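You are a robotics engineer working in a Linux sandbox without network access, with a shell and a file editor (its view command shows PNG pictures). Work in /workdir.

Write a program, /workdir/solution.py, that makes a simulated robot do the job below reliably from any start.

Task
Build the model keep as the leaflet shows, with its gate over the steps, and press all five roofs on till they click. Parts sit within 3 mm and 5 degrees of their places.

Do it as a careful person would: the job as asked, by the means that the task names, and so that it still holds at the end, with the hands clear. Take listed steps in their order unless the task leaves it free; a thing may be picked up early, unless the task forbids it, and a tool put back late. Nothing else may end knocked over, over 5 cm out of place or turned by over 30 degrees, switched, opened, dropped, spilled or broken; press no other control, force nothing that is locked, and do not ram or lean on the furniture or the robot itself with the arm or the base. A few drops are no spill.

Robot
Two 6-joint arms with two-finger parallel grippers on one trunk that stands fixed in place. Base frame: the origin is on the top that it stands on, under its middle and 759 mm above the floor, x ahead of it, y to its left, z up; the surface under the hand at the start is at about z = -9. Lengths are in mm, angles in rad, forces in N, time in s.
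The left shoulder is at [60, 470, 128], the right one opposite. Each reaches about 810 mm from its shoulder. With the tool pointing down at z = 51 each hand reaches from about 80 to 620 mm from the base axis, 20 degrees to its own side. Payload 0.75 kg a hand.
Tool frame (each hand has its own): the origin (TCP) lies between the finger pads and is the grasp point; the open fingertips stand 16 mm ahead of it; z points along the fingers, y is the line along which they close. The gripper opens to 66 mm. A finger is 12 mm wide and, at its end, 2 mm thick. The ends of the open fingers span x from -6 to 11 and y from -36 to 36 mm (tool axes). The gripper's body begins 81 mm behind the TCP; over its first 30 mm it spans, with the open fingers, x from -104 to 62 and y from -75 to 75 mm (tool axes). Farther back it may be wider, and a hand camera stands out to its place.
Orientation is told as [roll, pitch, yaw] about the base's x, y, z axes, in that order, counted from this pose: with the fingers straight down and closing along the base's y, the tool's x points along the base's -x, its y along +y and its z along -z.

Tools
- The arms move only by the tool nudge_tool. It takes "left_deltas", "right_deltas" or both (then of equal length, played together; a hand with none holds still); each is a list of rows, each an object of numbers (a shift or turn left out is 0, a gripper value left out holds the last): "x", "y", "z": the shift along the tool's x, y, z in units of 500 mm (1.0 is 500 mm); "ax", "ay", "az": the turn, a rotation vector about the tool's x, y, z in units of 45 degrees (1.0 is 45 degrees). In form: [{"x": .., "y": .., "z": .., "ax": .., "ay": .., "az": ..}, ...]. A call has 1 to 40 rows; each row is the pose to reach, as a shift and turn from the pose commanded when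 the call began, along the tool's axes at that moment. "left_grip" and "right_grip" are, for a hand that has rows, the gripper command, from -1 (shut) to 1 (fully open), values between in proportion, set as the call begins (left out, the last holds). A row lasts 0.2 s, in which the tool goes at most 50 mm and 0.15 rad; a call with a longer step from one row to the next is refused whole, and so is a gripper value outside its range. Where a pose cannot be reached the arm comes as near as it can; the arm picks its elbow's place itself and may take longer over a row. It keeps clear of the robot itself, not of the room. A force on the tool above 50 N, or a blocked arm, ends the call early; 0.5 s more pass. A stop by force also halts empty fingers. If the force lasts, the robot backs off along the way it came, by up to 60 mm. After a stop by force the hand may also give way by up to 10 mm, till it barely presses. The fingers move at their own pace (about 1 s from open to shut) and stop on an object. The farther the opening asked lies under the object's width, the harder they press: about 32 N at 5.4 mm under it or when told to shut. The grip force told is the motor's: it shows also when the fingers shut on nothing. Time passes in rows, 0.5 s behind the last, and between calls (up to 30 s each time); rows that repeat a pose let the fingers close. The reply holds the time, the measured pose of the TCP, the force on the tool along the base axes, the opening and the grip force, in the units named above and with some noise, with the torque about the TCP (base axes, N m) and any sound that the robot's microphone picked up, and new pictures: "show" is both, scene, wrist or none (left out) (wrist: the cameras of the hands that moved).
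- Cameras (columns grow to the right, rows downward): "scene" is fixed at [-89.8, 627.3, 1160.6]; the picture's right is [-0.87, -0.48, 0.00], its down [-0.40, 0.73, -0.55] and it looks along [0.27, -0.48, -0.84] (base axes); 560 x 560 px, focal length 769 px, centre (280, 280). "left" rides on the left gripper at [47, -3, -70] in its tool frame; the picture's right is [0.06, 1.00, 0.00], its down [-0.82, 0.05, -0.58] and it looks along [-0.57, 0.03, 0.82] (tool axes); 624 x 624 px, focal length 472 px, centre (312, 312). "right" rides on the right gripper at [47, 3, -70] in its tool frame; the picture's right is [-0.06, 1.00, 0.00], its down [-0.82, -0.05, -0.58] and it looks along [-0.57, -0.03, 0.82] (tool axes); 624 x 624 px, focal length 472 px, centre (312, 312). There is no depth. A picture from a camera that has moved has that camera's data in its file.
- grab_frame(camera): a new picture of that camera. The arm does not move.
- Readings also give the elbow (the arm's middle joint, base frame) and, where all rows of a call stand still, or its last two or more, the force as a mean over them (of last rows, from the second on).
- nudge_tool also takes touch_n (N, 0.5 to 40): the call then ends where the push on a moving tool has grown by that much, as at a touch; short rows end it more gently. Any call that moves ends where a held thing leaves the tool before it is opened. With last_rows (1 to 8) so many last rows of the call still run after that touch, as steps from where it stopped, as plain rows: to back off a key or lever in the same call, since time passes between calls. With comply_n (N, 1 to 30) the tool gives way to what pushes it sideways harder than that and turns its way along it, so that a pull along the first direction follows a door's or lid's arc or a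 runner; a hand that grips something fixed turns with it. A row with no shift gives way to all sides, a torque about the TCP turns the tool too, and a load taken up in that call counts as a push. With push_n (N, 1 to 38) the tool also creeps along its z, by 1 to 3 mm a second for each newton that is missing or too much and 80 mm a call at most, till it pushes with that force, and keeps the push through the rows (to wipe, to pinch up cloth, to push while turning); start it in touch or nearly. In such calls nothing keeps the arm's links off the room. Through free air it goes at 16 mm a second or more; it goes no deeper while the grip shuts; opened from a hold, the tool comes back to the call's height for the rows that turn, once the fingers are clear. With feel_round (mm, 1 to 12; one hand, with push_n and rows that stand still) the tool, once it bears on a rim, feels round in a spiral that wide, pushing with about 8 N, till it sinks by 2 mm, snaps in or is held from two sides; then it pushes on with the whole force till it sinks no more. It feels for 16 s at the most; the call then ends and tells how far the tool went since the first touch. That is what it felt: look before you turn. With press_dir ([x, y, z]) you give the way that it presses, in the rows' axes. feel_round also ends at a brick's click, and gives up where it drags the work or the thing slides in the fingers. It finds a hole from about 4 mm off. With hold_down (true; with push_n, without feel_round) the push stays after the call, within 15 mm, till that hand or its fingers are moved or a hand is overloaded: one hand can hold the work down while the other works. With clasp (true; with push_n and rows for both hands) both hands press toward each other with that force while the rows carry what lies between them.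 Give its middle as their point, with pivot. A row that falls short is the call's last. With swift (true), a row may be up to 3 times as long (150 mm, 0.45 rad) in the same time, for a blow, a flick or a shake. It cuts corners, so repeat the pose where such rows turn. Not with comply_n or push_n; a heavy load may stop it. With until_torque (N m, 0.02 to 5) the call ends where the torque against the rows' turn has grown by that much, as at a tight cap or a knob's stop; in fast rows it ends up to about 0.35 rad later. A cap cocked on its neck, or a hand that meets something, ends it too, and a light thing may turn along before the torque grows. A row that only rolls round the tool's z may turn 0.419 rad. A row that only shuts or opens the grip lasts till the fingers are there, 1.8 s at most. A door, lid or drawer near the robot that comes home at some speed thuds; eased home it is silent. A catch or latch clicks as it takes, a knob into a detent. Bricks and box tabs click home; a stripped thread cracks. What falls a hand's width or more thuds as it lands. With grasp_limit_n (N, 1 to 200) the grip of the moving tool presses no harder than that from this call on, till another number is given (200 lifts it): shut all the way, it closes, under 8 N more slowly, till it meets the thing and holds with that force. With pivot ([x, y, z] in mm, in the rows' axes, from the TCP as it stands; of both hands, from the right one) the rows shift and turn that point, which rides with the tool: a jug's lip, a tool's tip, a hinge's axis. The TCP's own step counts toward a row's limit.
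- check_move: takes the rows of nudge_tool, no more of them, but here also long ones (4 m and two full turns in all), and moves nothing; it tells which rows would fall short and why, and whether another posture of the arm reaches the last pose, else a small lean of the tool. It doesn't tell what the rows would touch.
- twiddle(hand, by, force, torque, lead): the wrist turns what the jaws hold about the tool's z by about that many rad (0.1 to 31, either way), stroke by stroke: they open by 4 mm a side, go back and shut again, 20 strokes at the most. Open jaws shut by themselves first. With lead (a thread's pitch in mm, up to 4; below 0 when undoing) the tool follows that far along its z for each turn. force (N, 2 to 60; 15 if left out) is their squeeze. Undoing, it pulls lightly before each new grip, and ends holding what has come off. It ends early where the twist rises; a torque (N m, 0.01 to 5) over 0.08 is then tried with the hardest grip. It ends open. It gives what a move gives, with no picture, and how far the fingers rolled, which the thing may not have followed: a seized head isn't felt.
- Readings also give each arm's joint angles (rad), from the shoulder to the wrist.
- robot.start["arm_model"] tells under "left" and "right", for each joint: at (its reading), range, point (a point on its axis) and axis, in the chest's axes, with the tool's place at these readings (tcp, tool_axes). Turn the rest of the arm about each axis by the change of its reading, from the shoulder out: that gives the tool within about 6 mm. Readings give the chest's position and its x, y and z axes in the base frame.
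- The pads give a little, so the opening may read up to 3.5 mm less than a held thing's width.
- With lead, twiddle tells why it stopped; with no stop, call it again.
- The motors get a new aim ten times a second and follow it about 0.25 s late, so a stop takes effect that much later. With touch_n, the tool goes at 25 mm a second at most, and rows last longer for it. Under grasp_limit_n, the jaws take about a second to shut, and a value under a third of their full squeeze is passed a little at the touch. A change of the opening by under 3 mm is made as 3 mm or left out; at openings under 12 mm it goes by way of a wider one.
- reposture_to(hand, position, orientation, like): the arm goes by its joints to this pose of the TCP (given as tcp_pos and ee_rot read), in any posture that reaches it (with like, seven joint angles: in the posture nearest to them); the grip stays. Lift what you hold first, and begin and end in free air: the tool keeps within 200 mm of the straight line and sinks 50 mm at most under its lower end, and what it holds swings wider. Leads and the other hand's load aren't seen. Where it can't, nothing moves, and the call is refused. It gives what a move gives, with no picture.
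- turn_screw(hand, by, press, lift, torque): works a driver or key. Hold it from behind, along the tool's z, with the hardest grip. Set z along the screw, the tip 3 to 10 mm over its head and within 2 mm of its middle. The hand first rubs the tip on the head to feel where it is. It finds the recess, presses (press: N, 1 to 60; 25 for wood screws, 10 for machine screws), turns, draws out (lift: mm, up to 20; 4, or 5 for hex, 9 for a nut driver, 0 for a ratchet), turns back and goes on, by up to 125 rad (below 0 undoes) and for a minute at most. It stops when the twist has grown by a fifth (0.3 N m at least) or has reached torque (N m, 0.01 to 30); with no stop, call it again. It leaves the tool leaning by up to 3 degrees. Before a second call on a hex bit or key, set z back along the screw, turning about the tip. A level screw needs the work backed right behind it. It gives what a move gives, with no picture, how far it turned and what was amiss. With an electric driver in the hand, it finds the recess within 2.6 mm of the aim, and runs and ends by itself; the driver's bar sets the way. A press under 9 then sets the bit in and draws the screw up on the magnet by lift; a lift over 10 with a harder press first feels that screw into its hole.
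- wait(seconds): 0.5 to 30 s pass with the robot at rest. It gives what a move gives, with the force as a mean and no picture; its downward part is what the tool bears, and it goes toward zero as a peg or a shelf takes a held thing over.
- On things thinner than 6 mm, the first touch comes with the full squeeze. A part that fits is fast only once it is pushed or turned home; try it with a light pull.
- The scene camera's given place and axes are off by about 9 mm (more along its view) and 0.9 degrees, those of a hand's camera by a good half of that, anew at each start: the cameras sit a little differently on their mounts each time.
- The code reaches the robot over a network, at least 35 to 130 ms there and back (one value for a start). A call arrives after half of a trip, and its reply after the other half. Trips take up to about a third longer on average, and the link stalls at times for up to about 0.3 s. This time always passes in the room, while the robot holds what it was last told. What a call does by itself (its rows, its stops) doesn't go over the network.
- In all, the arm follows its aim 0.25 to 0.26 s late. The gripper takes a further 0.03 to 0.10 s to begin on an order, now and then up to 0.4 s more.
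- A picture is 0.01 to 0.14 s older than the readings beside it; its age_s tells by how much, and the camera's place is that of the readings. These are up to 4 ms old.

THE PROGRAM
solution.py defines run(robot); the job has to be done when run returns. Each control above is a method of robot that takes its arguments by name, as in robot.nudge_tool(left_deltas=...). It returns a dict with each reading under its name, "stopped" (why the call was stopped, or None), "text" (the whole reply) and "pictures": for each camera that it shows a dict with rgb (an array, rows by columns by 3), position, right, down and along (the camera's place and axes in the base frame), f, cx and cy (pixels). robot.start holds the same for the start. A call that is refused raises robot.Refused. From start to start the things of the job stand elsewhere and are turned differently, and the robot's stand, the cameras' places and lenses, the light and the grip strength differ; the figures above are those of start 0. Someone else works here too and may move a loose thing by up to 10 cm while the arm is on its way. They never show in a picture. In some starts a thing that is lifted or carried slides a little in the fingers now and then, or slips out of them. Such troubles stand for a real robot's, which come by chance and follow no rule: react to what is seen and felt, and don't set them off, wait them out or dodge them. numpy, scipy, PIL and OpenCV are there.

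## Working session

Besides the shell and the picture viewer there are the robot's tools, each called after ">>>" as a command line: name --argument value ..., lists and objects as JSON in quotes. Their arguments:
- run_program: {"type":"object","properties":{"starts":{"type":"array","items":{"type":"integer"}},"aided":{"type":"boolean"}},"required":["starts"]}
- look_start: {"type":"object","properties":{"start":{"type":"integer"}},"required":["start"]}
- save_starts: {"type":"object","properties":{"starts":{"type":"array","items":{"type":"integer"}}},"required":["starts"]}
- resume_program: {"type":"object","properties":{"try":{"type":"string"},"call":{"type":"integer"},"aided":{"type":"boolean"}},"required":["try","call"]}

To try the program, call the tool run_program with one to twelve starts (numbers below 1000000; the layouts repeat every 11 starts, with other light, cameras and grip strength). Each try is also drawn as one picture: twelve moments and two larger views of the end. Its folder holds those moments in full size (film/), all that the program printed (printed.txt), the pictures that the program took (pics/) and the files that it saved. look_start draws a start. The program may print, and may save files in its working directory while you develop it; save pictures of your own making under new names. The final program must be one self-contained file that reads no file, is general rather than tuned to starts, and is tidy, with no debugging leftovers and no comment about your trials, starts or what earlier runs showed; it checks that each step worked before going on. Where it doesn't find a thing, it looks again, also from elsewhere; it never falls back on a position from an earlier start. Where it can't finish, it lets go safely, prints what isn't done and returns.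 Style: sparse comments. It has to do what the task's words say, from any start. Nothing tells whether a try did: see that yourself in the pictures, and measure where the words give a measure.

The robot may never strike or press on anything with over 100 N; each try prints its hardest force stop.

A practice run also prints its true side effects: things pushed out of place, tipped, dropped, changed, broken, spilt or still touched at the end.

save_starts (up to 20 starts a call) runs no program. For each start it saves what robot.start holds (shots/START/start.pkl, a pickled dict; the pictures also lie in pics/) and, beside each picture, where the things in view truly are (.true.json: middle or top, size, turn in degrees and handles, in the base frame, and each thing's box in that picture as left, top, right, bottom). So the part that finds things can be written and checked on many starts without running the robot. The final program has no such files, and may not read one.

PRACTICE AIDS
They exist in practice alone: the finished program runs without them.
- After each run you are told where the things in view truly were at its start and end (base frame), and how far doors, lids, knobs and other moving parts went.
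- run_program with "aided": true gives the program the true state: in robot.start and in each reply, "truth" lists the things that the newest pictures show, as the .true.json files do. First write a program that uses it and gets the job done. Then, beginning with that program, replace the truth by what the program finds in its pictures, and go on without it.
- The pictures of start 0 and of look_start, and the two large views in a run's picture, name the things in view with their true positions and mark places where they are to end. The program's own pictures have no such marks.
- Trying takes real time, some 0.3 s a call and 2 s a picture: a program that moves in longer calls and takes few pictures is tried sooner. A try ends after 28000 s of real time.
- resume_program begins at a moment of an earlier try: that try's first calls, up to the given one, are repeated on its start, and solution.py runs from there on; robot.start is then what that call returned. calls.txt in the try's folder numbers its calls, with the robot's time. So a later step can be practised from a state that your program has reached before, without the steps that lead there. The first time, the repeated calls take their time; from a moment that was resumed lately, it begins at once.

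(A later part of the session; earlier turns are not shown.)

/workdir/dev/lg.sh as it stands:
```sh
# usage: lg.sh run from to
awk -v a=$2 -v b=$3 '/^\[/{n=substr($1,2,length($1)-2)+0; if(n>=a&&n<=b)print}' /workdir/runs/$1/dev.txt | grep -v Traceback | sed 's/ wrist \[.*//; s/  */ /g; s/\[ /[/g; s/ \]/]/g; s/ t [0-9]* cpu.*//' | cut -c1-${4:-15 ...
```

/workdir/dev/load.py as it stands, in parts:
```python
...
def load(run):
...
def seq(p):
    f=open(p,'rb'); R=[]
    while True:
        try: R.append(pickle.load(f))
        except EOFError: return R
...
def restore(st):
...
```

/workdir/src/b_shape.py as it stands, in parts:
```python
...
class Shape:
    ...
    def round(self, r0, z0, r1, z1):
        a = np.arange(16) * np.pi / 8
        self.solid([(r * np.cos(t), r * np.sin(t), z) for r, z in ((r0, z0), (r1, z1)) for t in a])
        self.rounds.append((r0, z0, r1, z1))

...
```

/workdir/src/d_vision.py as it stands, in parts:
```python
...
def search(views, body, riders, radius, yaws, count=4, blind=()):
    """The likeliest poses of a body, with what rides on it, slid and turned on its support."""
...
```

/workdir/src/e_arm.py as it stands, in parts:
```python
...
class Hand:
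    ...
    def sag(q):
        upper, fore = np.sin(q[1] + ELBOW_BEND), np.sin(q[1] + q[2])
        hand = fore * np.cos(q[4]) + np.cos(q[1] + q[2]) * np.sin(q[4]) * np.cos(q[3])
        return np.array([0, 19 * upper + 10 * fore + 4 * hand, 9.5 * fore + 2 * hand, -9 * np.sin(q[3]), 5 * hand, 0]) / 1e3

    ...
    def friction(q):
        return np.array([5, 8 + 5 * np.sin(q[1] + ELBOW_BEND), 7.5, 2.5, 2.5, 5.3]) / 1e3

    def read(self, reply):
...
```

```bash
cd /workdir && sh dev/lg.sh 013_start13 255 335 170 | grep -v "settle\| lower aim\|look_at\|aim_at"; sh dev/lg.sh 013_start13 368 396 120
```

```text
[255] STOP time 467.4 {'left': (array([352.8, 315.7, 85.3]), [368.8, 159.6, 178.8], 'gate wall')}
[255] TEXT heard: thud
[255] TEXT stopped in row 11 (left hand): the held thing left the tool; the commanded pose is now the measured one
[255] TROUBLE travel stopped in row 11 (left hand): the held thing left the tool; the commanded pose is now the measured one
[259] reset left [-0.2 0. 0. 0. 0.7 -0.8]
[262] SCAN [372. 162.1 121.8] 125
[274] found
[274] found gate wall [387.0, 238.0, 11.0] -18 t86 L0.81;
[274] missing {} clutter 9631 cpu 110
[274] RELAY left [0. -33.4 30.6] [69.3 69.3 69.3 -14. -36.7 30.6] meet [38.3 27.4 -112.4 228.6 -154.8 164.2]
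[274] == front gate wall right gate wall [387.2 237.8 11.] cost 1.47 lean -0 pinch [0. 26.7 49.] q [1.1 0.4 1.5 -0. 1.2 -0.4] room 0.77
[277] fit find_again gate wall 116 match 0.80 like 0.80 gate wall [-0.4 -0.3 1.5 -1.7 0.3 0.3]
[282] took w 60.8 of 61.2 [0. 0. 0. -0.6 0. 0.9] 28.0
[283] STOP time 531.9 {'left': (array([403.1, 194.8, 56.8]), [399.0, 194.6, 188.8], 'gate wall')}
[283] TEXT stopped in row 6 (left hand): the held thing left the tool; the commanded pose is now the measured one
[283] TROUBLE travel stopped in row 6 (left hand): the held thing left the tool; the commanded pose is now the measured one
[287] reset left [-0. -0. -0. 0. 0. -0.1]
[288] SCAN [386.6 238.3 174.8] 125
[300] found
[300] found gate wall [379.0, 231.0, 14.0] 168 t89 L0.80;
[300] missing {} clutter 11468 cpu 136
[300] RELAY left [0. 33.4 30.6] [69.3 -69.3 -69.3 14. 36.7 30.6] meet [11.4 -32. 24.5 268.7 103.5 146.8]
[300] == front gate wall right gate wall [379.5 230.8 13.9] cost 1.47 lean -0 pinch [0. -26.7 49.] q [1.1 0.4 1.5 -0. 1.2 -0.4] room 0.77
[303] fit find_again gate wall 115 match 0.80 like 0.80 gate wall [0.3 0.6 1.3 0.7 -0.7 -0.4]
[307] took w 60.8 of 61.2 [0. 0. 0. 0.7 0. 1.] 27.8
[312] fit find_again gate wall 256 match 0.91 like 0.91 pinch [-0.6 -0.9 -0.8 -0.2 0.2 0.4]
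[320] took w 14.0 of 14.8 [0. -0. 0. -1.6 0. 1.7] 27.8
[323] watch [125] [373. 97.2 207.5] worker yaw 89
[325] held gate wall [-0.3 -0.3 0. 0.3 -1.4 1.6] L0.82
[368] fit look_at_keep base 1037 match 0.84 like 0.72 base [0. 0. 0.1 0.3 -0.2 -0.]
[368] fit inspect plank deck 563 match 0.90 like 0.90 plank deck [-0. 0.2 0.3 1.2 1. 0.3]
[368] == right battlement right battlement [223.6 208.6 -4.5] cost 2.39 lean 35 pinch [0. 0. 7.8] q [1.2 0.2 1.8 -0.7 1.
[370] watch [110] [353.9 45.9 216.2] worker yaw -1
[373] fit find_again battlement 101 match 0.99 like 0.99 battlement [-0. -0. 0.2 -1. -0.1 -0.1]
[380] took w 11.9 of 12.6 [0. -0.1 0. 0.9 0. 2.1] 28.7
[382] watch [95] [322.5 50.5 215.7] worker yaw -1
[384] fit look_at_keep base 1140 match 0.89 like 0.60 base [0. 0. 0.1 -0.1 0.4 0.]
[384] SLID battlement [-1.1 -0.2 -0.2 -0.1 0.4 -3.9] L0.86
[384] fit aim_at battlement 1433 match 0.88 like 0.86 pinch [0.1 0.1 0. 0.1 -0.1 -0.3]
[385] settle aim [-2.1 -0.3 23.] at [2.7 0.6 30.7] F [0. 0.1 0.7] w 11.9
[386] settle aim [-2.2 -1.3 27.2] at [2.8 -0.4 30.7] F [0.6 2.6 0.2] w 11.9
[387] settle aim [-2.3 -0.5 27.7] at [2.7 -0.3 30.3] F [0.9 1.9 -0.1] w 11.9
[388] settle aim [-2.3 -0.9 27.6] at [2.6 -0.7 30.3] F [-0.2 1.7 -0.5] w 11.9
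[389] lower aim [-1.4 -0.9 13.5] at [2.7 1.2 24.4] F [-1.1 0.5 5.] w 11.9
[390] lower aim [0.1 -1.1 12.6] at [2.8 1.4 24.3] F [-1.5 -0.4 7.1] w 11.9
[391] lower aim [-4.3 -1.1 13.1] at [2.5 1.5 24.1] F [1. 0.2 5.1] w 11.9
[392] lower aim [-2.7 0.5 12.6] at [2.4 1.4 24.2] F [-0.9 -2.8 5.1] w 11.9
[393] lower aim [-1.6 -2.7 18.1] at [2.3 1.4 24.2] F [1.6 3.9 4.1] w 11.9
[393] lower -> 24.2
[394] TROUBLE seat the battlement does not go in
```

```bash
cd /workdir && cat > /tmp/t12.py <<'E'
exec(open('/workdir/dev/load.py').read())
M=seq('runs/013_start13/moves.pkl'); b=restore(seq('runs/013_start13/states.pkl')[-1][2]); h=b.right
np.set_printoptions(precision=1)
for m in M:
    if 384<m['n']<394:
        print(m['n'],'aim+sag-q',(m['aims'][-1]+h.sag(m['q'])-m['q'])*1e3,'moved',(m['q']-m['q0'])*1e3)
print(m['q'],h.friction(m['q'])*1e3,h.sag(m['q'])*1e3)
# how often settle used all 4 rounds
import re,collections
C=collections.Counter(); bad=[]
for f in glob.glob('runs/01[13]_*/dev.txt'):
    run=[]
    for l in open(f):
        if ' settle aim' in l: run.append([float(x) for x in re.search(r'at \[(.*?)\]',l).group(1).split()])
        elif run:
            C[len(run)]+=1
            if np.hypot(*run[-1][:2])>1.0: bad.append(round(float(np.hypot(*run[-1][:2])),1))
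            run=[]
print(C,sorted(bad))
E
OMP_NUM_THREADS=1 python3 /tmp/t12.py
```

```text
385 aim+sag-q [11.8  9.6 13.4 -5.6  1.2 15.4] moved [  9.9  13.3  33.3 -38.3 -38.1  49. ]
386 aim+sag-q [11.6 -0.5 13.1 -3.5  1.1 15.4] moved [ 0.3  0.3  0.2 -1.8  5.   0. ]
387 aim+sag-q [11.7 -1.8 12.  -2.6 -0.9 15.4] moved [-0.1 -0.1  1.2  0.  -1.8  0. ]
388 aim+sag-q [11.4 -1.6 11.8 -2.7 -0.7 15.4] moved [0.2 0.1 0.1 0.1 2.  0. ]
389 aim+sag-q [ 7.2 12.1 19.1 -2.2 -6.6 18.8] moved [  2.    8.7  10.8 -12.1 -21.   19. ]
390 aim+sag-q [ 2.7 15.1 15.8  2.5 -5.1 15.4] moved [ 0.  -0.2  1.6 -2.1 -3.2  0. ]
391 aim+sag-q [11.3 10.9 18.6  6.7  1.4 15.2] moved [ 1.7  0.1  1.2 -3.   0.1  7. ]
392 aim+sag-q [ 7.8 17.7  9.4 10.3  1.1 11.3] moved [ 0.8  0.2  0.2 -2.   1.1  0. ]
393 aim+sag-q [ 3.  -2.1 20.5  6.8 -3.6 12.2] moved [-0.7 -1.9  2.   2.1 -3.1  0. ]
[-0.7 -0.3  2.  -0.   1.5 -0.2] [5.  7.4 7.5 2.5 2.5 5.3] [ 0.   7.6  9.5  0.4 -0.   0. ]
Counter({4: 187, 3: 35, 2: 26, 1: 17}) [1.0, 1.0, 1.0, 1.0, 1.0, 1.0, 1.0, 1.0, 1.0, 1.0, 1.1, 1.1, 1.1, 1.1, 1.1, 1.1, 1.1, 1.1, 1.1, 1.1, 1.1, 1.1, 1.1, 1.1, 1.1, 1.1, 1.1, 1.2, 1.2, 1.2, 1.2, 1.2, 1.2, 1.2, 1.2, 1.2, 1.2, 1.2, 1.2, 1.2, 1.3, 1.3, 1.3, 1.3, 1.3, 1.3, 1.3, 1.3, 1.3, 1.3, 1.3, 1.3, 1.3, 1.4, 1.4, 1.4, 1.5, 1.5, 1.5, 1.5, 1.5, 1.5, 1.5, 1.5, 1.5, 1.6, 1.6, 1.6, 1.6, 1.6, 1.6, 1.6, 1.6, 1.6, 1.7, 1.7, 1.7, 1.8, 1.8, 1.8, 1.8, 1.8, 1.8, 2.0, 2.0, 2.2, 2.6, 2.6, 2.7, 2.9, 3.1, 12.3, 82.5]
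```

```bash
cd /workdir && ls && wc -l src/*.py dev/*.py && cat mk.sh && cat src/a_head.py src/e_arm.py
```

```text
__pycache__
dev
mk.sh
pics
runs
shots
solution.py
src
start0
    94 src/a_head.py
   205 src/b_shape.py
   315 src/c_kit.py
   390 src/d_vision.py
   186 src/e_arm.py
   119 src/f_cal.py
   243 src/g_room.py
   217 src/h_plan.py
   291 src/i_job.py
    52 dev/base0.py
    80 dev/cal.py
    22 dev/drop.py
     8 dev/ed.py
    15 dev/fall.py
   143 dev/fit1.py
    95 dev/hook.py
    20 dev/kin0.py
    37 dev/lib0.py
    53 dev/load.py
    13 dev/mont.py
    55 dev/tools.py
     7 dev/unp.py
    55 dev/x1.py
  2715 total
cd /workdir; cat src/*.py dev/hook.py $@ > solution.py; python3 -m py_compile solution.py
"""Builds the model keep with two arms.

The arms calibrate themselves on the keep's base. Every part is found, and measured in the
hand, by fitting the edges of its solid model to the hand cameras' pictures. Model sizes are
in kit units (a base 180 wide); the kit's scale is measured at each start.
"""
import heapq
import itertools
from dataclasses import dataclass, field, replace
from functools import cached_property

import cv2
import numpy as np
from scipy.optimize import least_squares
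from scipy.spatial import ConvexHull
from scipy.spatial.transform import Rotation

DEG = np.pi / 180
QUARTER = np.pi / 2
UP = np.array([0.0, 0.0, 1.0])


class Trouble(Exception):
    """A step did not work out."""


# ---------------------------------------------------------------- poses

def shift(x=0.0, y=0.0, z=0.0):
    T = np.eye(4)
    T[:3, 3] = x, y, z
    return T


def turn(axis, angle):
    T = np.eye(4)
    i, j = (axis + 1) % 3, (axis + 2) % 3
    T[i, i] = T[j, j] = np.cos(angle)
    T[j, i] = np.sin(angle)
    T[i, j] = -T[j, i]
    return T


def turn_x(angle):
    return turn(0, angle)


def turn_y(angle):
    return turn(1, angle)


def turn_z(angle):
    return turn(2, angle)


def twist(v):
    """The pose given by a rotation vector and a shift."""
    T = shift(*v[3:])
    T[:3, :3] = cv2.Rodrigues(np.array(v[:3], float))[0]
    return T


def untwist(T):
    return np.r_[Rotation.from_matrix(T[:3, :3]).as_rotvec(), T[:3, 3]]


def inv(T):
    U = np.eye(4)
    U[:3, :3] = T[:3, :3].T
    U[:3, 3] = -T[:3, 3] @ T[:3, :3]
    return U


def carry(T, points):
    return np.asarray(points, float) @ T[:3, :3].T + T[:3, 3]


def unit(v):
    return v / (np.linalg.norm(v, axis=-1, keepdims=True) + 1e-12)


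def yaw_of(T):
    return np.arctan2(T[1, 0] - T[0, 1], T[0, 0] + T[1, 1])


def wrap(angle, period=2 * np.pi):
    return (angle + period / 2) % period - period / 2


def spread(tilt=0.0, yaw=0.0, side=0.0, height=0.0):
    """How unsure a pose is, from degrees and millimetres along its own axes."""
    return np.r_[np.broadcast_to(tilt, 2) * DEG, yaw * DEG, np.broadcast_to(side, 2), height]


# ---------------------------------------------------------------- arms

UPPER_ARM, ELBOW_BEND = np.hypot(300, 59.55), np.arctan2(59.55, 300)
FOREARM, HAND = 300.0, 199.7
LOWEST = np.array([-3.0, -1.7, 0.40, -2.0, 0.25, -2.95])
HIGHEST = np.array([3.0, 1.17, 3.0, 2.0, 2.14, 2.95])
FULL_OPENING = 66.0
DOWN = np.diag([-1.0, 1, -1, 1])
LENS = np.array([47.0, 0, -70])
PAD = np.array([3.3, 0, 14.0])
FINGERS, PALM, SLEEVE = {k: finger_shape(k) for k in (1, -1)}, palm_shape(), forearm_shape()


def heading(yaw, lean=0.0):
    """The hand pointing down, its fingers leant toward the way that its camera looks."""
    return turn_z(yaw) @ turn_y(-lean) @ DOWN


class Hand:
    """An arm, driven by true tool poses: its joint errors, sag and friction are allowed for."""

    def __init__(self, robot, side):
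        self.robot, self.side = robot, side
        self.sign = 1 if side == 'left' else -1
        self.shoulder = np.add(robot.start['arm_model'][side]['point'][1], robot.start['chest position'])
        self.errors = np.zeros(8)  # six joint offsets, and the give of shoulder and elbow
        self.pinch = Body('pinch')
        self.load = self.other = None
        self.casts = []
        self.read(robot.start)
        picture = robot.start['pictures'][side]
        camera = shift(*picture['position'])
        camera[:3, :3] = np.array([picture['right'], picture['down'], picture['along']]).T
        self.mount = self.given_mount = twist(untwist(inv(self.forward(self.q)) @ camera))
        self.aim, self.astray, self.snapped = None, True, False

    @property
    def held(self):
        return self.load and self.load.part

    def forward(self, q):
        return (shift(*self.shoulder) @ turn_z(q[0]) @ turn_y(q[1] + ELBOW_BEND) @ shift(z=UPPER_ARM)
                @ turn_y(q[2] - ELBOW_BEND) @ shift(z=FOREARM) @ turn_z(q[3]) @ turn_y(q[4]) @ turn_z(q[5])
                @ shift(z=HAND))

    def inverse(self, T):
        w = T[:3, 3] - T[:3, 2] * HAND - self.shoulder
        bend = np.arccos(np.clip((w @ w - UPPER_ARM ** 2 - FOREARM ** 2) / (2 * UPPER_ARM * FOREARM), -1, 1))
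        rise = (np.arctan2(np.hypot(w[0], w[1]), w[2])
                - np.arctan2(FOREARM * np.sin(bend), UPPER_ARM + FOREARM * np.cos(bend)))
        waist = np.arctan2(w[1], w[0])
        M = (turn_z(waist) @ turn_y(rise + bend)).T @ T
        return np.array([waist, rise - ELBOW_BEND, bend + ELBOW_BEND, np.arctan2(M[1, 2], M[0, 2]),
                         np.arccos(np.clip(M[2, 2], -1, 1)), np.arctan2(M[2, 1], -M[2, 0])])

    def jacobian(self, q):
        """Turn and shift of the tool, along the room's axes, for each joint."""
        T = self.forward(q)
        local = np.array([untwist(inv(T) @ self.forward(q + 1e-5 * e)) / 1e-5 for e in np.eye(6)]).T
        return np.vstack([T[:3, :3] @ local[:3], T[:3, :3] @ local[3:]])

    @staticmethod
    def slack(q, errors):
        return errors[:6] + [0, errors[6] * np.sin(q[1] + ELBOW_BEND), errors[7] * np.sin(q[1] + q[2]), 0, 0, 0]

    def true_pose(self, q, errors=None):
        return self.forward(q + self.slack(q, self.errors if errors is None else errors))

    def joints(self, pose):
        q = self.inverse(pose)
        return q - self.slack(q, self.errors)

    def room(self, pose):
        """How far (rad) the nearest joint is from its end; below 0 the pose is out of reach."""
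        q = self.joints(pose)
        return min((q - LOWEST).min(), (HIGHEST - q).min())

    @staticmethod
    def sag(q):
        upper, fore = np.sin(q[1] + ELBOW_BEND), np.sin(q[1] + q[2])
        hand = fore * np.cos(q[4]) + np.cos(q[1] + q[2]) * np.sin(q[4]) * np.cos(q[3])
        return np.array([0, 19 * upper + 10 * fore + 4 * hand, 9.5 * fore + 2 * hand, -9 * np.sin(q[3]), 5 * hand, 0]) / 1e3

    @staticmethod
    def friction(q):
        return np.array([5, 8 + 5 * np.sin(q[1] + ELBOW_BEND), 7.5, 2.5, 2.5, 5.3]) / 1e3

    def read(self, reply):
        self.reply = reply
        self.opening, self.force = reply[f'{self.side}_gripper_width'], reply[f'{self.side}_wrist_force']
        q = np.array(reply[f'{self.side}_joint angles'])[[0, 1, 3, 4, 5, 6]]
        q[[0, 3, 5]] *= -self.sign
        J = self.jacobian(q)[3:]
        gap = reply[f'{self.side}_tcp_pos'] - self.forward(q)[:3, 3]
        self.q = q + J.T @ np.linalg.solve(J @ J.T + np.eye(3) * 560 ** 2, gap)  # undoes some of the rounding
        self.pose = self.true_pose(self.q)
        self.wrist = self.pinch.parent = Body('wrist', None, self.pose)

    def call(self, control, **arguments):
        try:
            self.read(control(**arguments))
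        except self.robot.Refused as refusal:
            raise Trouble(f'a move was refused ({refusal})') from refusal
        self.snapped |= any(sound in self.reply['text'].partition('heard:')[2] for sound in ('snap', 'click'))
        if self.reply['stopped'] or 'out of reach' in self.reply['text']:
            self.aim, self.astray = self.forward(self.q), True
            raise Trouble(self.reply['stopped'] or 'a pose was out of reach')

    def as_read(self, pose):
        """What the arm will read at this pose, going by how the last picture placed it."""
        return self.pose @ inv(self.wrist.pose) @ pose

    def solids(self, pose=None, opening=None):
        wrist = self.wrist if pose is None else Body('wrist', None, pose)
        fingers = [Body('finger', shape, shift(y=k * (opening or self.opening) / 2), wrist) for k, shape in FINGERS.items()]
        q = self.inverse(wrist.pose)
        forearm = inv(turn_y(q[4]) @ turn_z(q[5]) @ shift(z=HAND))
        return fingers + [Body('palm', PALM, None, wrist), Body('forearm', SLEEVE, forearm, wrist)]

    def cloud(self, opening):
        return np.vstack([shape.cloud + [0, k * opening / 2, 0] for k, shape in FINGERS.items()] + [PALM.cloud])

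    def look(self):
        picture = self.robot.grab_frame(camera=self.side)['pictures'][self.side]
        self.wrist.local = self.pose
        return View(picture, self.wrist, self.mount, self.solids()[:2] + self.other.solids(), np.median(self.casts or [0], axis=0))

    def reset(self, pose):
        """Goes to a pose given outright, so that what the motors aim at is known."""
        q = self.joints(pose)
        aim = self.forward(q - self.sag(q))
        angles = Rotation.from_matrix(aim[:3, :3] @ DOWN[:3, :3]).as_euler('xyz')
        q[[0, 3, 5]] *= -self.sign
        self.call(self.robot.reposture_to, hand=self.side, position=aim[:3, 3].tolist(), orientation=angles.tolist(),
                  like=np.insert(q, 2, 0).tolist())
        self.aim, self.astray = aim, False

    def send(self, aims, opening=None):
        """Has the motors aim at these joint angles one after the other."""
        poses = [self.aim]
        for pose in [self.forward(q) for q in aims] or [self.aim]:
            last = poses[-1]
            step = untwist(inv(last) @ pose)
            count = int(max(np.linalg.norm(step[:3]) / 0.14, np.linalg.norm(step[3:]) / 45)) + 1
            poses += [last @ twist(step * (k + 1) / count) for k in range(count)]
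        options = {} if opening is None else {f'{self.side}_grip': float(np.clip(2 * opening / FULL_OPENING - 1, -1, 1))}
        for first in range(1, len(poses), 40):
            batch = poses[first:first + 40]
            steps = [untwist(inv(self.aim) @ pose) / np.repeat([np.pi / 4, 500], 3) for pose in batch]
            rows = [dict(zip(('ax', 'ay', 'az', 'x', 'y', 'z'), step.tolist())) for step in steps]
            self.call(self.robot.nudge_tool, **{f'{self.side}_deltas': rows}, **options)
            self.aim = batch[-1]

    def way(self, start, end, stride):
        """Poses from start to end: straight for a lift or a short step, else as the joints go."""
        step = untwist(inv(start) @ end)
        first, last = self.inverse(start), self.inverse(end)
        count = int(max(np.abs(last - first).max() / 0.09, np.linalg.norm(step[3:]) / stride)) + 1
        at = np.arange(1, count + 1) / count
        at -= 0.35 * np.sin(2 * np.pi * at) / (2 * np.pi)
        if np.linalg.norm(step[:3]) < 0.2 and np.hypot(*(end - start)[:2, 3]) < 60:
            return [start @ twist(step * t) for t in at]
        return [self.forward(first + t * (last - first)) for t in at]

    def move(self, *stations, stride=28.0, opening=None):
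        aims, pose, before = [], self.pose, self.q
        for station in stations:
            aims += aims[-1:]
            for pose in self.way(pose, station, stride):
                if self.room(pose) < min(0, self.room(self.pose)) - 0.04:
                    raise Trouble('the way is out of reach')
                q = self.joints(pose)
                aims.append(q - self.sag(q) + self.friction(q) * np.tanh((q - before) / 0.002))
                before = q
        self.send(aims, opening)

    def settle(self, pose, stride=6.0, within=1.0):
        for _ in range(4):
            self.move(pose, stride=stride)
            if np.linalg.norm((self.pose - pose)[:3, 3] * [1, 1, 0.7]) < within:
                break

    def grip(self, opening):
        self.send([], opening)
```

```bash
cd /workdir && cat src/i_job.py
```

```text
# ---------------------------------------------------------------- building

STIFFNESS = np.array([150, 230, 230, 110, 110, 50]) * 1e3  # of the joints, N mm per rad


class Builder(Planner):
    """Handles the parts: one hand works while the other watches."""

    def __init__(self, robot):
        super().__init__(robot)
        self.places = leaflet_steps(self.base)
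        self.unheard = []

    def watch(self, transfer, place, before=False):
        """Has the other hand look at the place, across the working hand's view and from a new spot."""
        hand, start, end = transfer.hand.other, transfer.start @ transfer.tool, transfer.end @ transfer.tool
        point = np.r_[(transfer.end[:2, 3] + self.base.at[:2]) / 2, transfer.end[2, 3] + place.entry + 15]
        poses = [start, shift(z=70) @ start] if before else [transfer.hand.pose]
        poses += [end, shift(z=place.entry + 45) @ end]
        bodies = self.obstacles() + [body for pose in poses for body in transfer.hand.solids(pose)]

        def cost(option):
            distance, yaw, lean = option
            along = np.cos(-hand.sign * yaw * DEG - np.arctan2(end[1, 0], end[0, 0])) ** 2
            used = sum(abs(yaw - other) < 25 for other in self.vantages)
            return distance / 100 + abs(yaw - 80) / 120 + abs(lean - 25) / 60 + 1.2 * along + 2 * used

        for distance, yaw, lean in sorted(itertools.product((235, 265, 300, 340), range(20, 126, 15), (25, 35, 15, 5)), key=cost):
            pose = gaze(point, -hand.sign * yaw * DEG, lean * DEG, distance, 0.1)
            if hand.room(pose) > 0.1 and self.is_clear(hand, pose, bodies, 35):
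                self.travel(hand, pose, FULL_OPENING, make_way=before)
                return self.vantages.append(yaw)
        self.withdraw(hand)

    def measure_held(self, hand, views):
        part, start, best = hand.held, hand.pinch.pose, (0.55, None)
        yaw = 1 if part.kind.turns else 0.2
        for sunk in (None, 0, 8, 16, 24, 32, 40):
            hand.pinch.put(shift(z=-(sunk or 0)) @ start, hand.wrist)
            doubt = spread((1, 2.5), yaw, (1.5, 0.7), 1.5) if sunk is None else spread((2, 8), 2 * yaw, (4, 1), 4)
            fit = Fit(views, [part], {hand.pinch: doubt}, self.things, 24 if sunk is None else 60)
            if fit.likeness(part) > best[0]:
                best = fit.likeness(part) + 0.02, fit
            if best[0] > 0.8:
                break
        hand.pinch.put(start, hand.wrist)
        if not best[1]:
            raise Trouble(f'the {part.name} is not to be seen in the hand')
        best[1].redo()

    def aim_at(self, hand, place):
        """The hand's pose at which what it holds would sit in the place."""
        views = self.look_at_keep()
        self.measure_held(hand, views)
        free = {hand.pinch: spread(0.7, 0.7, 0.7, 0.7), **{view.wrist: SLOP for view in views}}
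        if place.host is not self.base:
            free[place.host] = spread(0.2, 0.5, 0.4, 0.2)
        Fit(views, [hand.held, self.base] + self.built, free, self.things, tries=2)
        return hand.as_read(place.nearest(hand.held.pose) @ inv(hand.held.pose) @ hand.wrist.pose)

    def find_again(self, transfer):
        """Brings the hand over the part and measures where it is now."""
        hand, part = transfer.hand, transfer.part
        for _ in range(3):
            transfer.start = part.pose
            self.travel(hand, transfer.stations()[0], FULL_OPENING)
            views, free = [hand.look()], {part: part.doubt()}
            if transfer.after:
                views.append(hand.other.look())
                free = {hand.other.pinch: spread((2, 6), 2, 4, 4), hand.other.wrist: 3 * SLOP}
            if Fit(views, [part], free, self.things).likeness(part) < 0.6:
                if not transfer.after:
                    self.lose(part)
                    raise Trouble(f'the {part.name} is not where it was')
                self.measure_held(hand.other, views)
            elif np.linalg.norm(((part.pose - transfer.start) @ transfer.tool)[:3, 3]) < 5:
                break
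        transfer.start = part.pose

    def take(self, transfer):
        hand, part, tool = transfer.hand, transfer.part, transfer.tool
        self.find_again(transfer)
        away, near, grasp = transfer.stations()
        hand.move(near, stride=12, opening=transfer.opening)
        hand.settle(grasp, within=1.2)
        miss = untwist(shift(*-PAD) @ inv(hand.pose) @ grasp @ shift(*PAD))
        if np.linalg.norm(miss[3:]) < 4:
            hand.grip(0)
        if not -4.5 < hand.opening - transfer.width < 2:
            hand.grip(transfer.opening)
            hand.move(near, away, stride=10)
            if not transfer.after:
                self.lose(part)
            raise Trouble(f'the fingers missed the {part.name}')
        hand.pinch.local = shift(*PAD) @ twist(miss * [0, 1, 0, 1, 0, 1])  # the pads square and centre it
        hand.load, hand.snapped = transfer, False
        part.parent, part.local = hand.pinch, shift(*-PAD) @ inv(tool)
        if transfer.after:
            hand.other.load = None
            hand.other.grip(transfer.after.opening)
            hand.other.move(hand.other.pose @ shift(z=-58), stride=10)
        else:
            hand.move(shift(z=32) @ grasp, stride=6)

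    def lower(self, hand, goal, entry):
        """Lets the held part down into its place; returns how far above it the part has come to rest."""
        hand.settle(shift(z=entry + 3) @ goal, within=0.8)
        height = entry + 3
        while height > -3:
            before = (hand.pose - goal)[2, 3]
            height = max(min(height, before) - (10 if before > entry - 10 else 16), -4)
            hand.move(shift(z=height) @ goal, stride=3 if before > entry - 10 else 5)
            if (hand.pose - goal)[2, 3] > max(height + 4.5, 1.5):
                for wiggle in ((1.5, 0), (-1.5, 0), (0, 1.5), (0, -1.5)):
                    hand.move(shift(*self.base.pose[:2, :2] @ wiggle, height) @ goal)
                    if (hand.pose - goal)[2, 3] < max(height + 4, 1.5):
                        break
                else:
                    break
        return (hand.pose - goal)[2, 3]

    def seat(self, transfer, place):
        hand = transfer.hand
        self.travel(hand, shift(z=place.entry + 22) @ transfer.end @ transfer.tool)
        if not self.vantages:
            self.watch(transfer, place)
        goal = self.aim_at(hand, place)
        if self.lower(hand, goal, place.entry) > (place.entry - 2 if place.clicks else 1.5):
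            hand.move(shift(z=place.entry + 22) @ goal, stride=6)
            raise Trouble(f'the {transfer.part.name} does not go in')
        if place.clicks:
            self.press(hand, goal, 2)

    @staticmethod
    def press(hand, goal, give):
        """Pushes down harder and harder, till a click is heard or the hand has sunk by that much."""
        q = hand.joints(goal)
        for force in range(6, 61, 6):
            if hand.snapped or (goal - hand.pose)[2, 3] > give or hand.force[2] > 40:
                break
            hand.send([q - hand.sag(q) - force * hand.jacobian(q)[5] / STIFFNESS] * 2)
        hand.move(shift(z=-1) @ hand.pose)

    def press_slopes(self, transfer):
        """Presses a roof home with the tips of the half open fingers, where they cannot slide past it."""
        hand, roof = transfer.hand, transfer.part
        goal = hand.as_read(shift(*roof.at - transfer.end[:3, 3] + UP * 18.5 * self.scale) @ transfer.end @ transfer.tool)
        hand.move(shift(z=20) @ goal, stride=8, opening=0.6 * transfer.width)
        hand.settle(shift(z=5) @ goal)
        hand.move(shift(z=-3) @ goal, stride=3)
        self.press(hand, shift(z=(hand.pose - goal)[2, 3]) @ goal, 7)
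        hand.move(shift(z=35) @ goal, stride=8)

    def release(self, hand):
        transfer, part, hand.load = hand.load, hand.held, None
        part.put(part.pose)
        hand.grip(transfer.opening)
        hand.move(shift(z=part.corners[:, 2].max() - carry(hand.pose, PAD)[2] + 22) @ hand.pose, stride=10)

    def inspect(self, transfer, place):
        """Checks that the part that was let go sits in its place, and notes just how."""
        part = transfer.part
        for attempt in range(3):
            if attempt:
                self.watch(transfer, place)
            part.put(place.pose, place.host)
            views = self.look_at_keep()
            fit = Fit(views, [part], {part: spread(1.5, 2 if part.kind.turns else 0, 1.2, 2)}, self.things)
            off = untwist(inv(place.pose) @ part.pose)
            seen = fit.likeness(part) > 0.58
            if seen and not place.entry:
                return
            if seen and np.linalg.norm(off[3:]) < 2.5 and np.linalg.norm(off[:3]) < 4 * DEG:
                return part.put(place.pose @ twist(off * [0, 0, 0.7, 0.5, 0.5, 0]), place.host)
            if place.clicks and transfer.hand.snapped:
                return part.put(place.pose, place.host)
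        if not seen:
            self.lose(part)
        raise Trouble(f'the {part.name} does not sit right')

    def deliver(self, transfer, place):
        hand, part = transfer.hand, transfer.part
        for attempts_left in (3, 2, 1, 0):
            try:
                self.seat(transfer, place)
                break
            except Trouble:
                self.compose()
                if not (hand.held and attempts_left):
                    raise
                self.watch(transfer, place)
        self.release(hand)
        self.inspect(transfer, place)
        if place.entry:
            self.loose.remove(part)
            self.built.append(part)
            place.part = part
        if place.clicks and not hand.snapped:
            self.unheard.append(place)
            for _ in range(3):
                self.press_slopes(transfer)
                if hand.snapped:
                    return self.unheard.remove(place)

    def carry_out(self, transfer, place):
        first, self.vantages = transfer.after, []
        if first:
            self.withdraw(transfer.hand)
            self.take(first)
            self.travel(first.hand, first.end @ first.tool)
            self.take(transfer)
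            self.withdraw(first.hand)
        else:
            self.watch(transfer, place, before=True)
            self.take(transfer)
        self.deliver(transfer, place)

    def compose(self):
        """Takes note of a part that has slipped out, and regains control of an arm that was stopped."""
        for hand in self.hands:
            hand.call(hand.robot.wait, seconds=0.5)
            if hand.held and hand.opening < max(hand.load.width - 9, 1.2):
                self.lose(hand.held)
                self.leads.append(hand.load.start[:3, 3])
                hand.load = None
            if hand.astray:
                if not hand.held:
                    hand.grip(hand.opening + 10)
                hand.move(within_reach(hand, shift(z=40) @ hand.pose), stride=10)
                hand.reset(hand.pose)

    def let_go(self):
        """Sets what the hands hold down where it was taken."""
        self.compose()
        for hand in self.hands:
            if hand.held:
                part, load = hand.held, hand.load
                ends, tool = [load.start], inv(part.pose) @ hand.wrist.pose
                if load.after:
                    spot = shift(*(load.after.start @ load.after.tool)[:2, 3], self.table)
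                    ends = [spot @ twin @ part.kind.rests[0] for twin in ROOF.twins]
                goal = min((end @ tool for end in ends), key=lambda pose: strain(hand, pose, 40))
                self.travel(hand, shift(z=40) @ goal)
                self.lower(hand, goal, 10)
                self.release(hand)
                self.lose(part)

    def fill(self, place):
        troubles, upset = [], False
        for _ in range(9):
            try:
                if upset:
                    self.let_go()
                    self.seek()
                    upset = False
                if not place.part:
                    self.carry_out(*self.plan(place))
                if place.part:
                    return
            except Trouble as trouble:
                troubles, upset = troubles + [str(trouble)], True
                if troubles.count(str(trouble)) > 2:
                    raise
        raise Trouble(f'the {place.name} cannot be fitted')

    def build(self):
        for hand in self.hands:
            hand.reset(rest_pose(hand))
        if not any(calibrate(self.hands, self.base) for _ in range(3)):
            raise Trouble('the base is not to be found')
        self.places = leaflet_steps(self.base)
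        self.survey()
        for place in self.places:
            self.fill(place)

    def finish(self):
        self.let_go()
        for hand in self.hands:
            self.travel(hand, rest_pose(hand), FULL_OPENING)


def run(robot):
    builder = Builder(robot)
    for stage in (builder.build, builder.finish):
        try:
            stage()
        except Trouble as trouble:
            print(f'Stopped: {trouble}.')
    undone = [place.name for place in builder.places if not place.part]
    undone += [f'{place.name} (on, but no click was heard)' for place in builder.unheard]
    print('Not done: ' + ', '.join(undone) if undone else 'The keep is built.')
```

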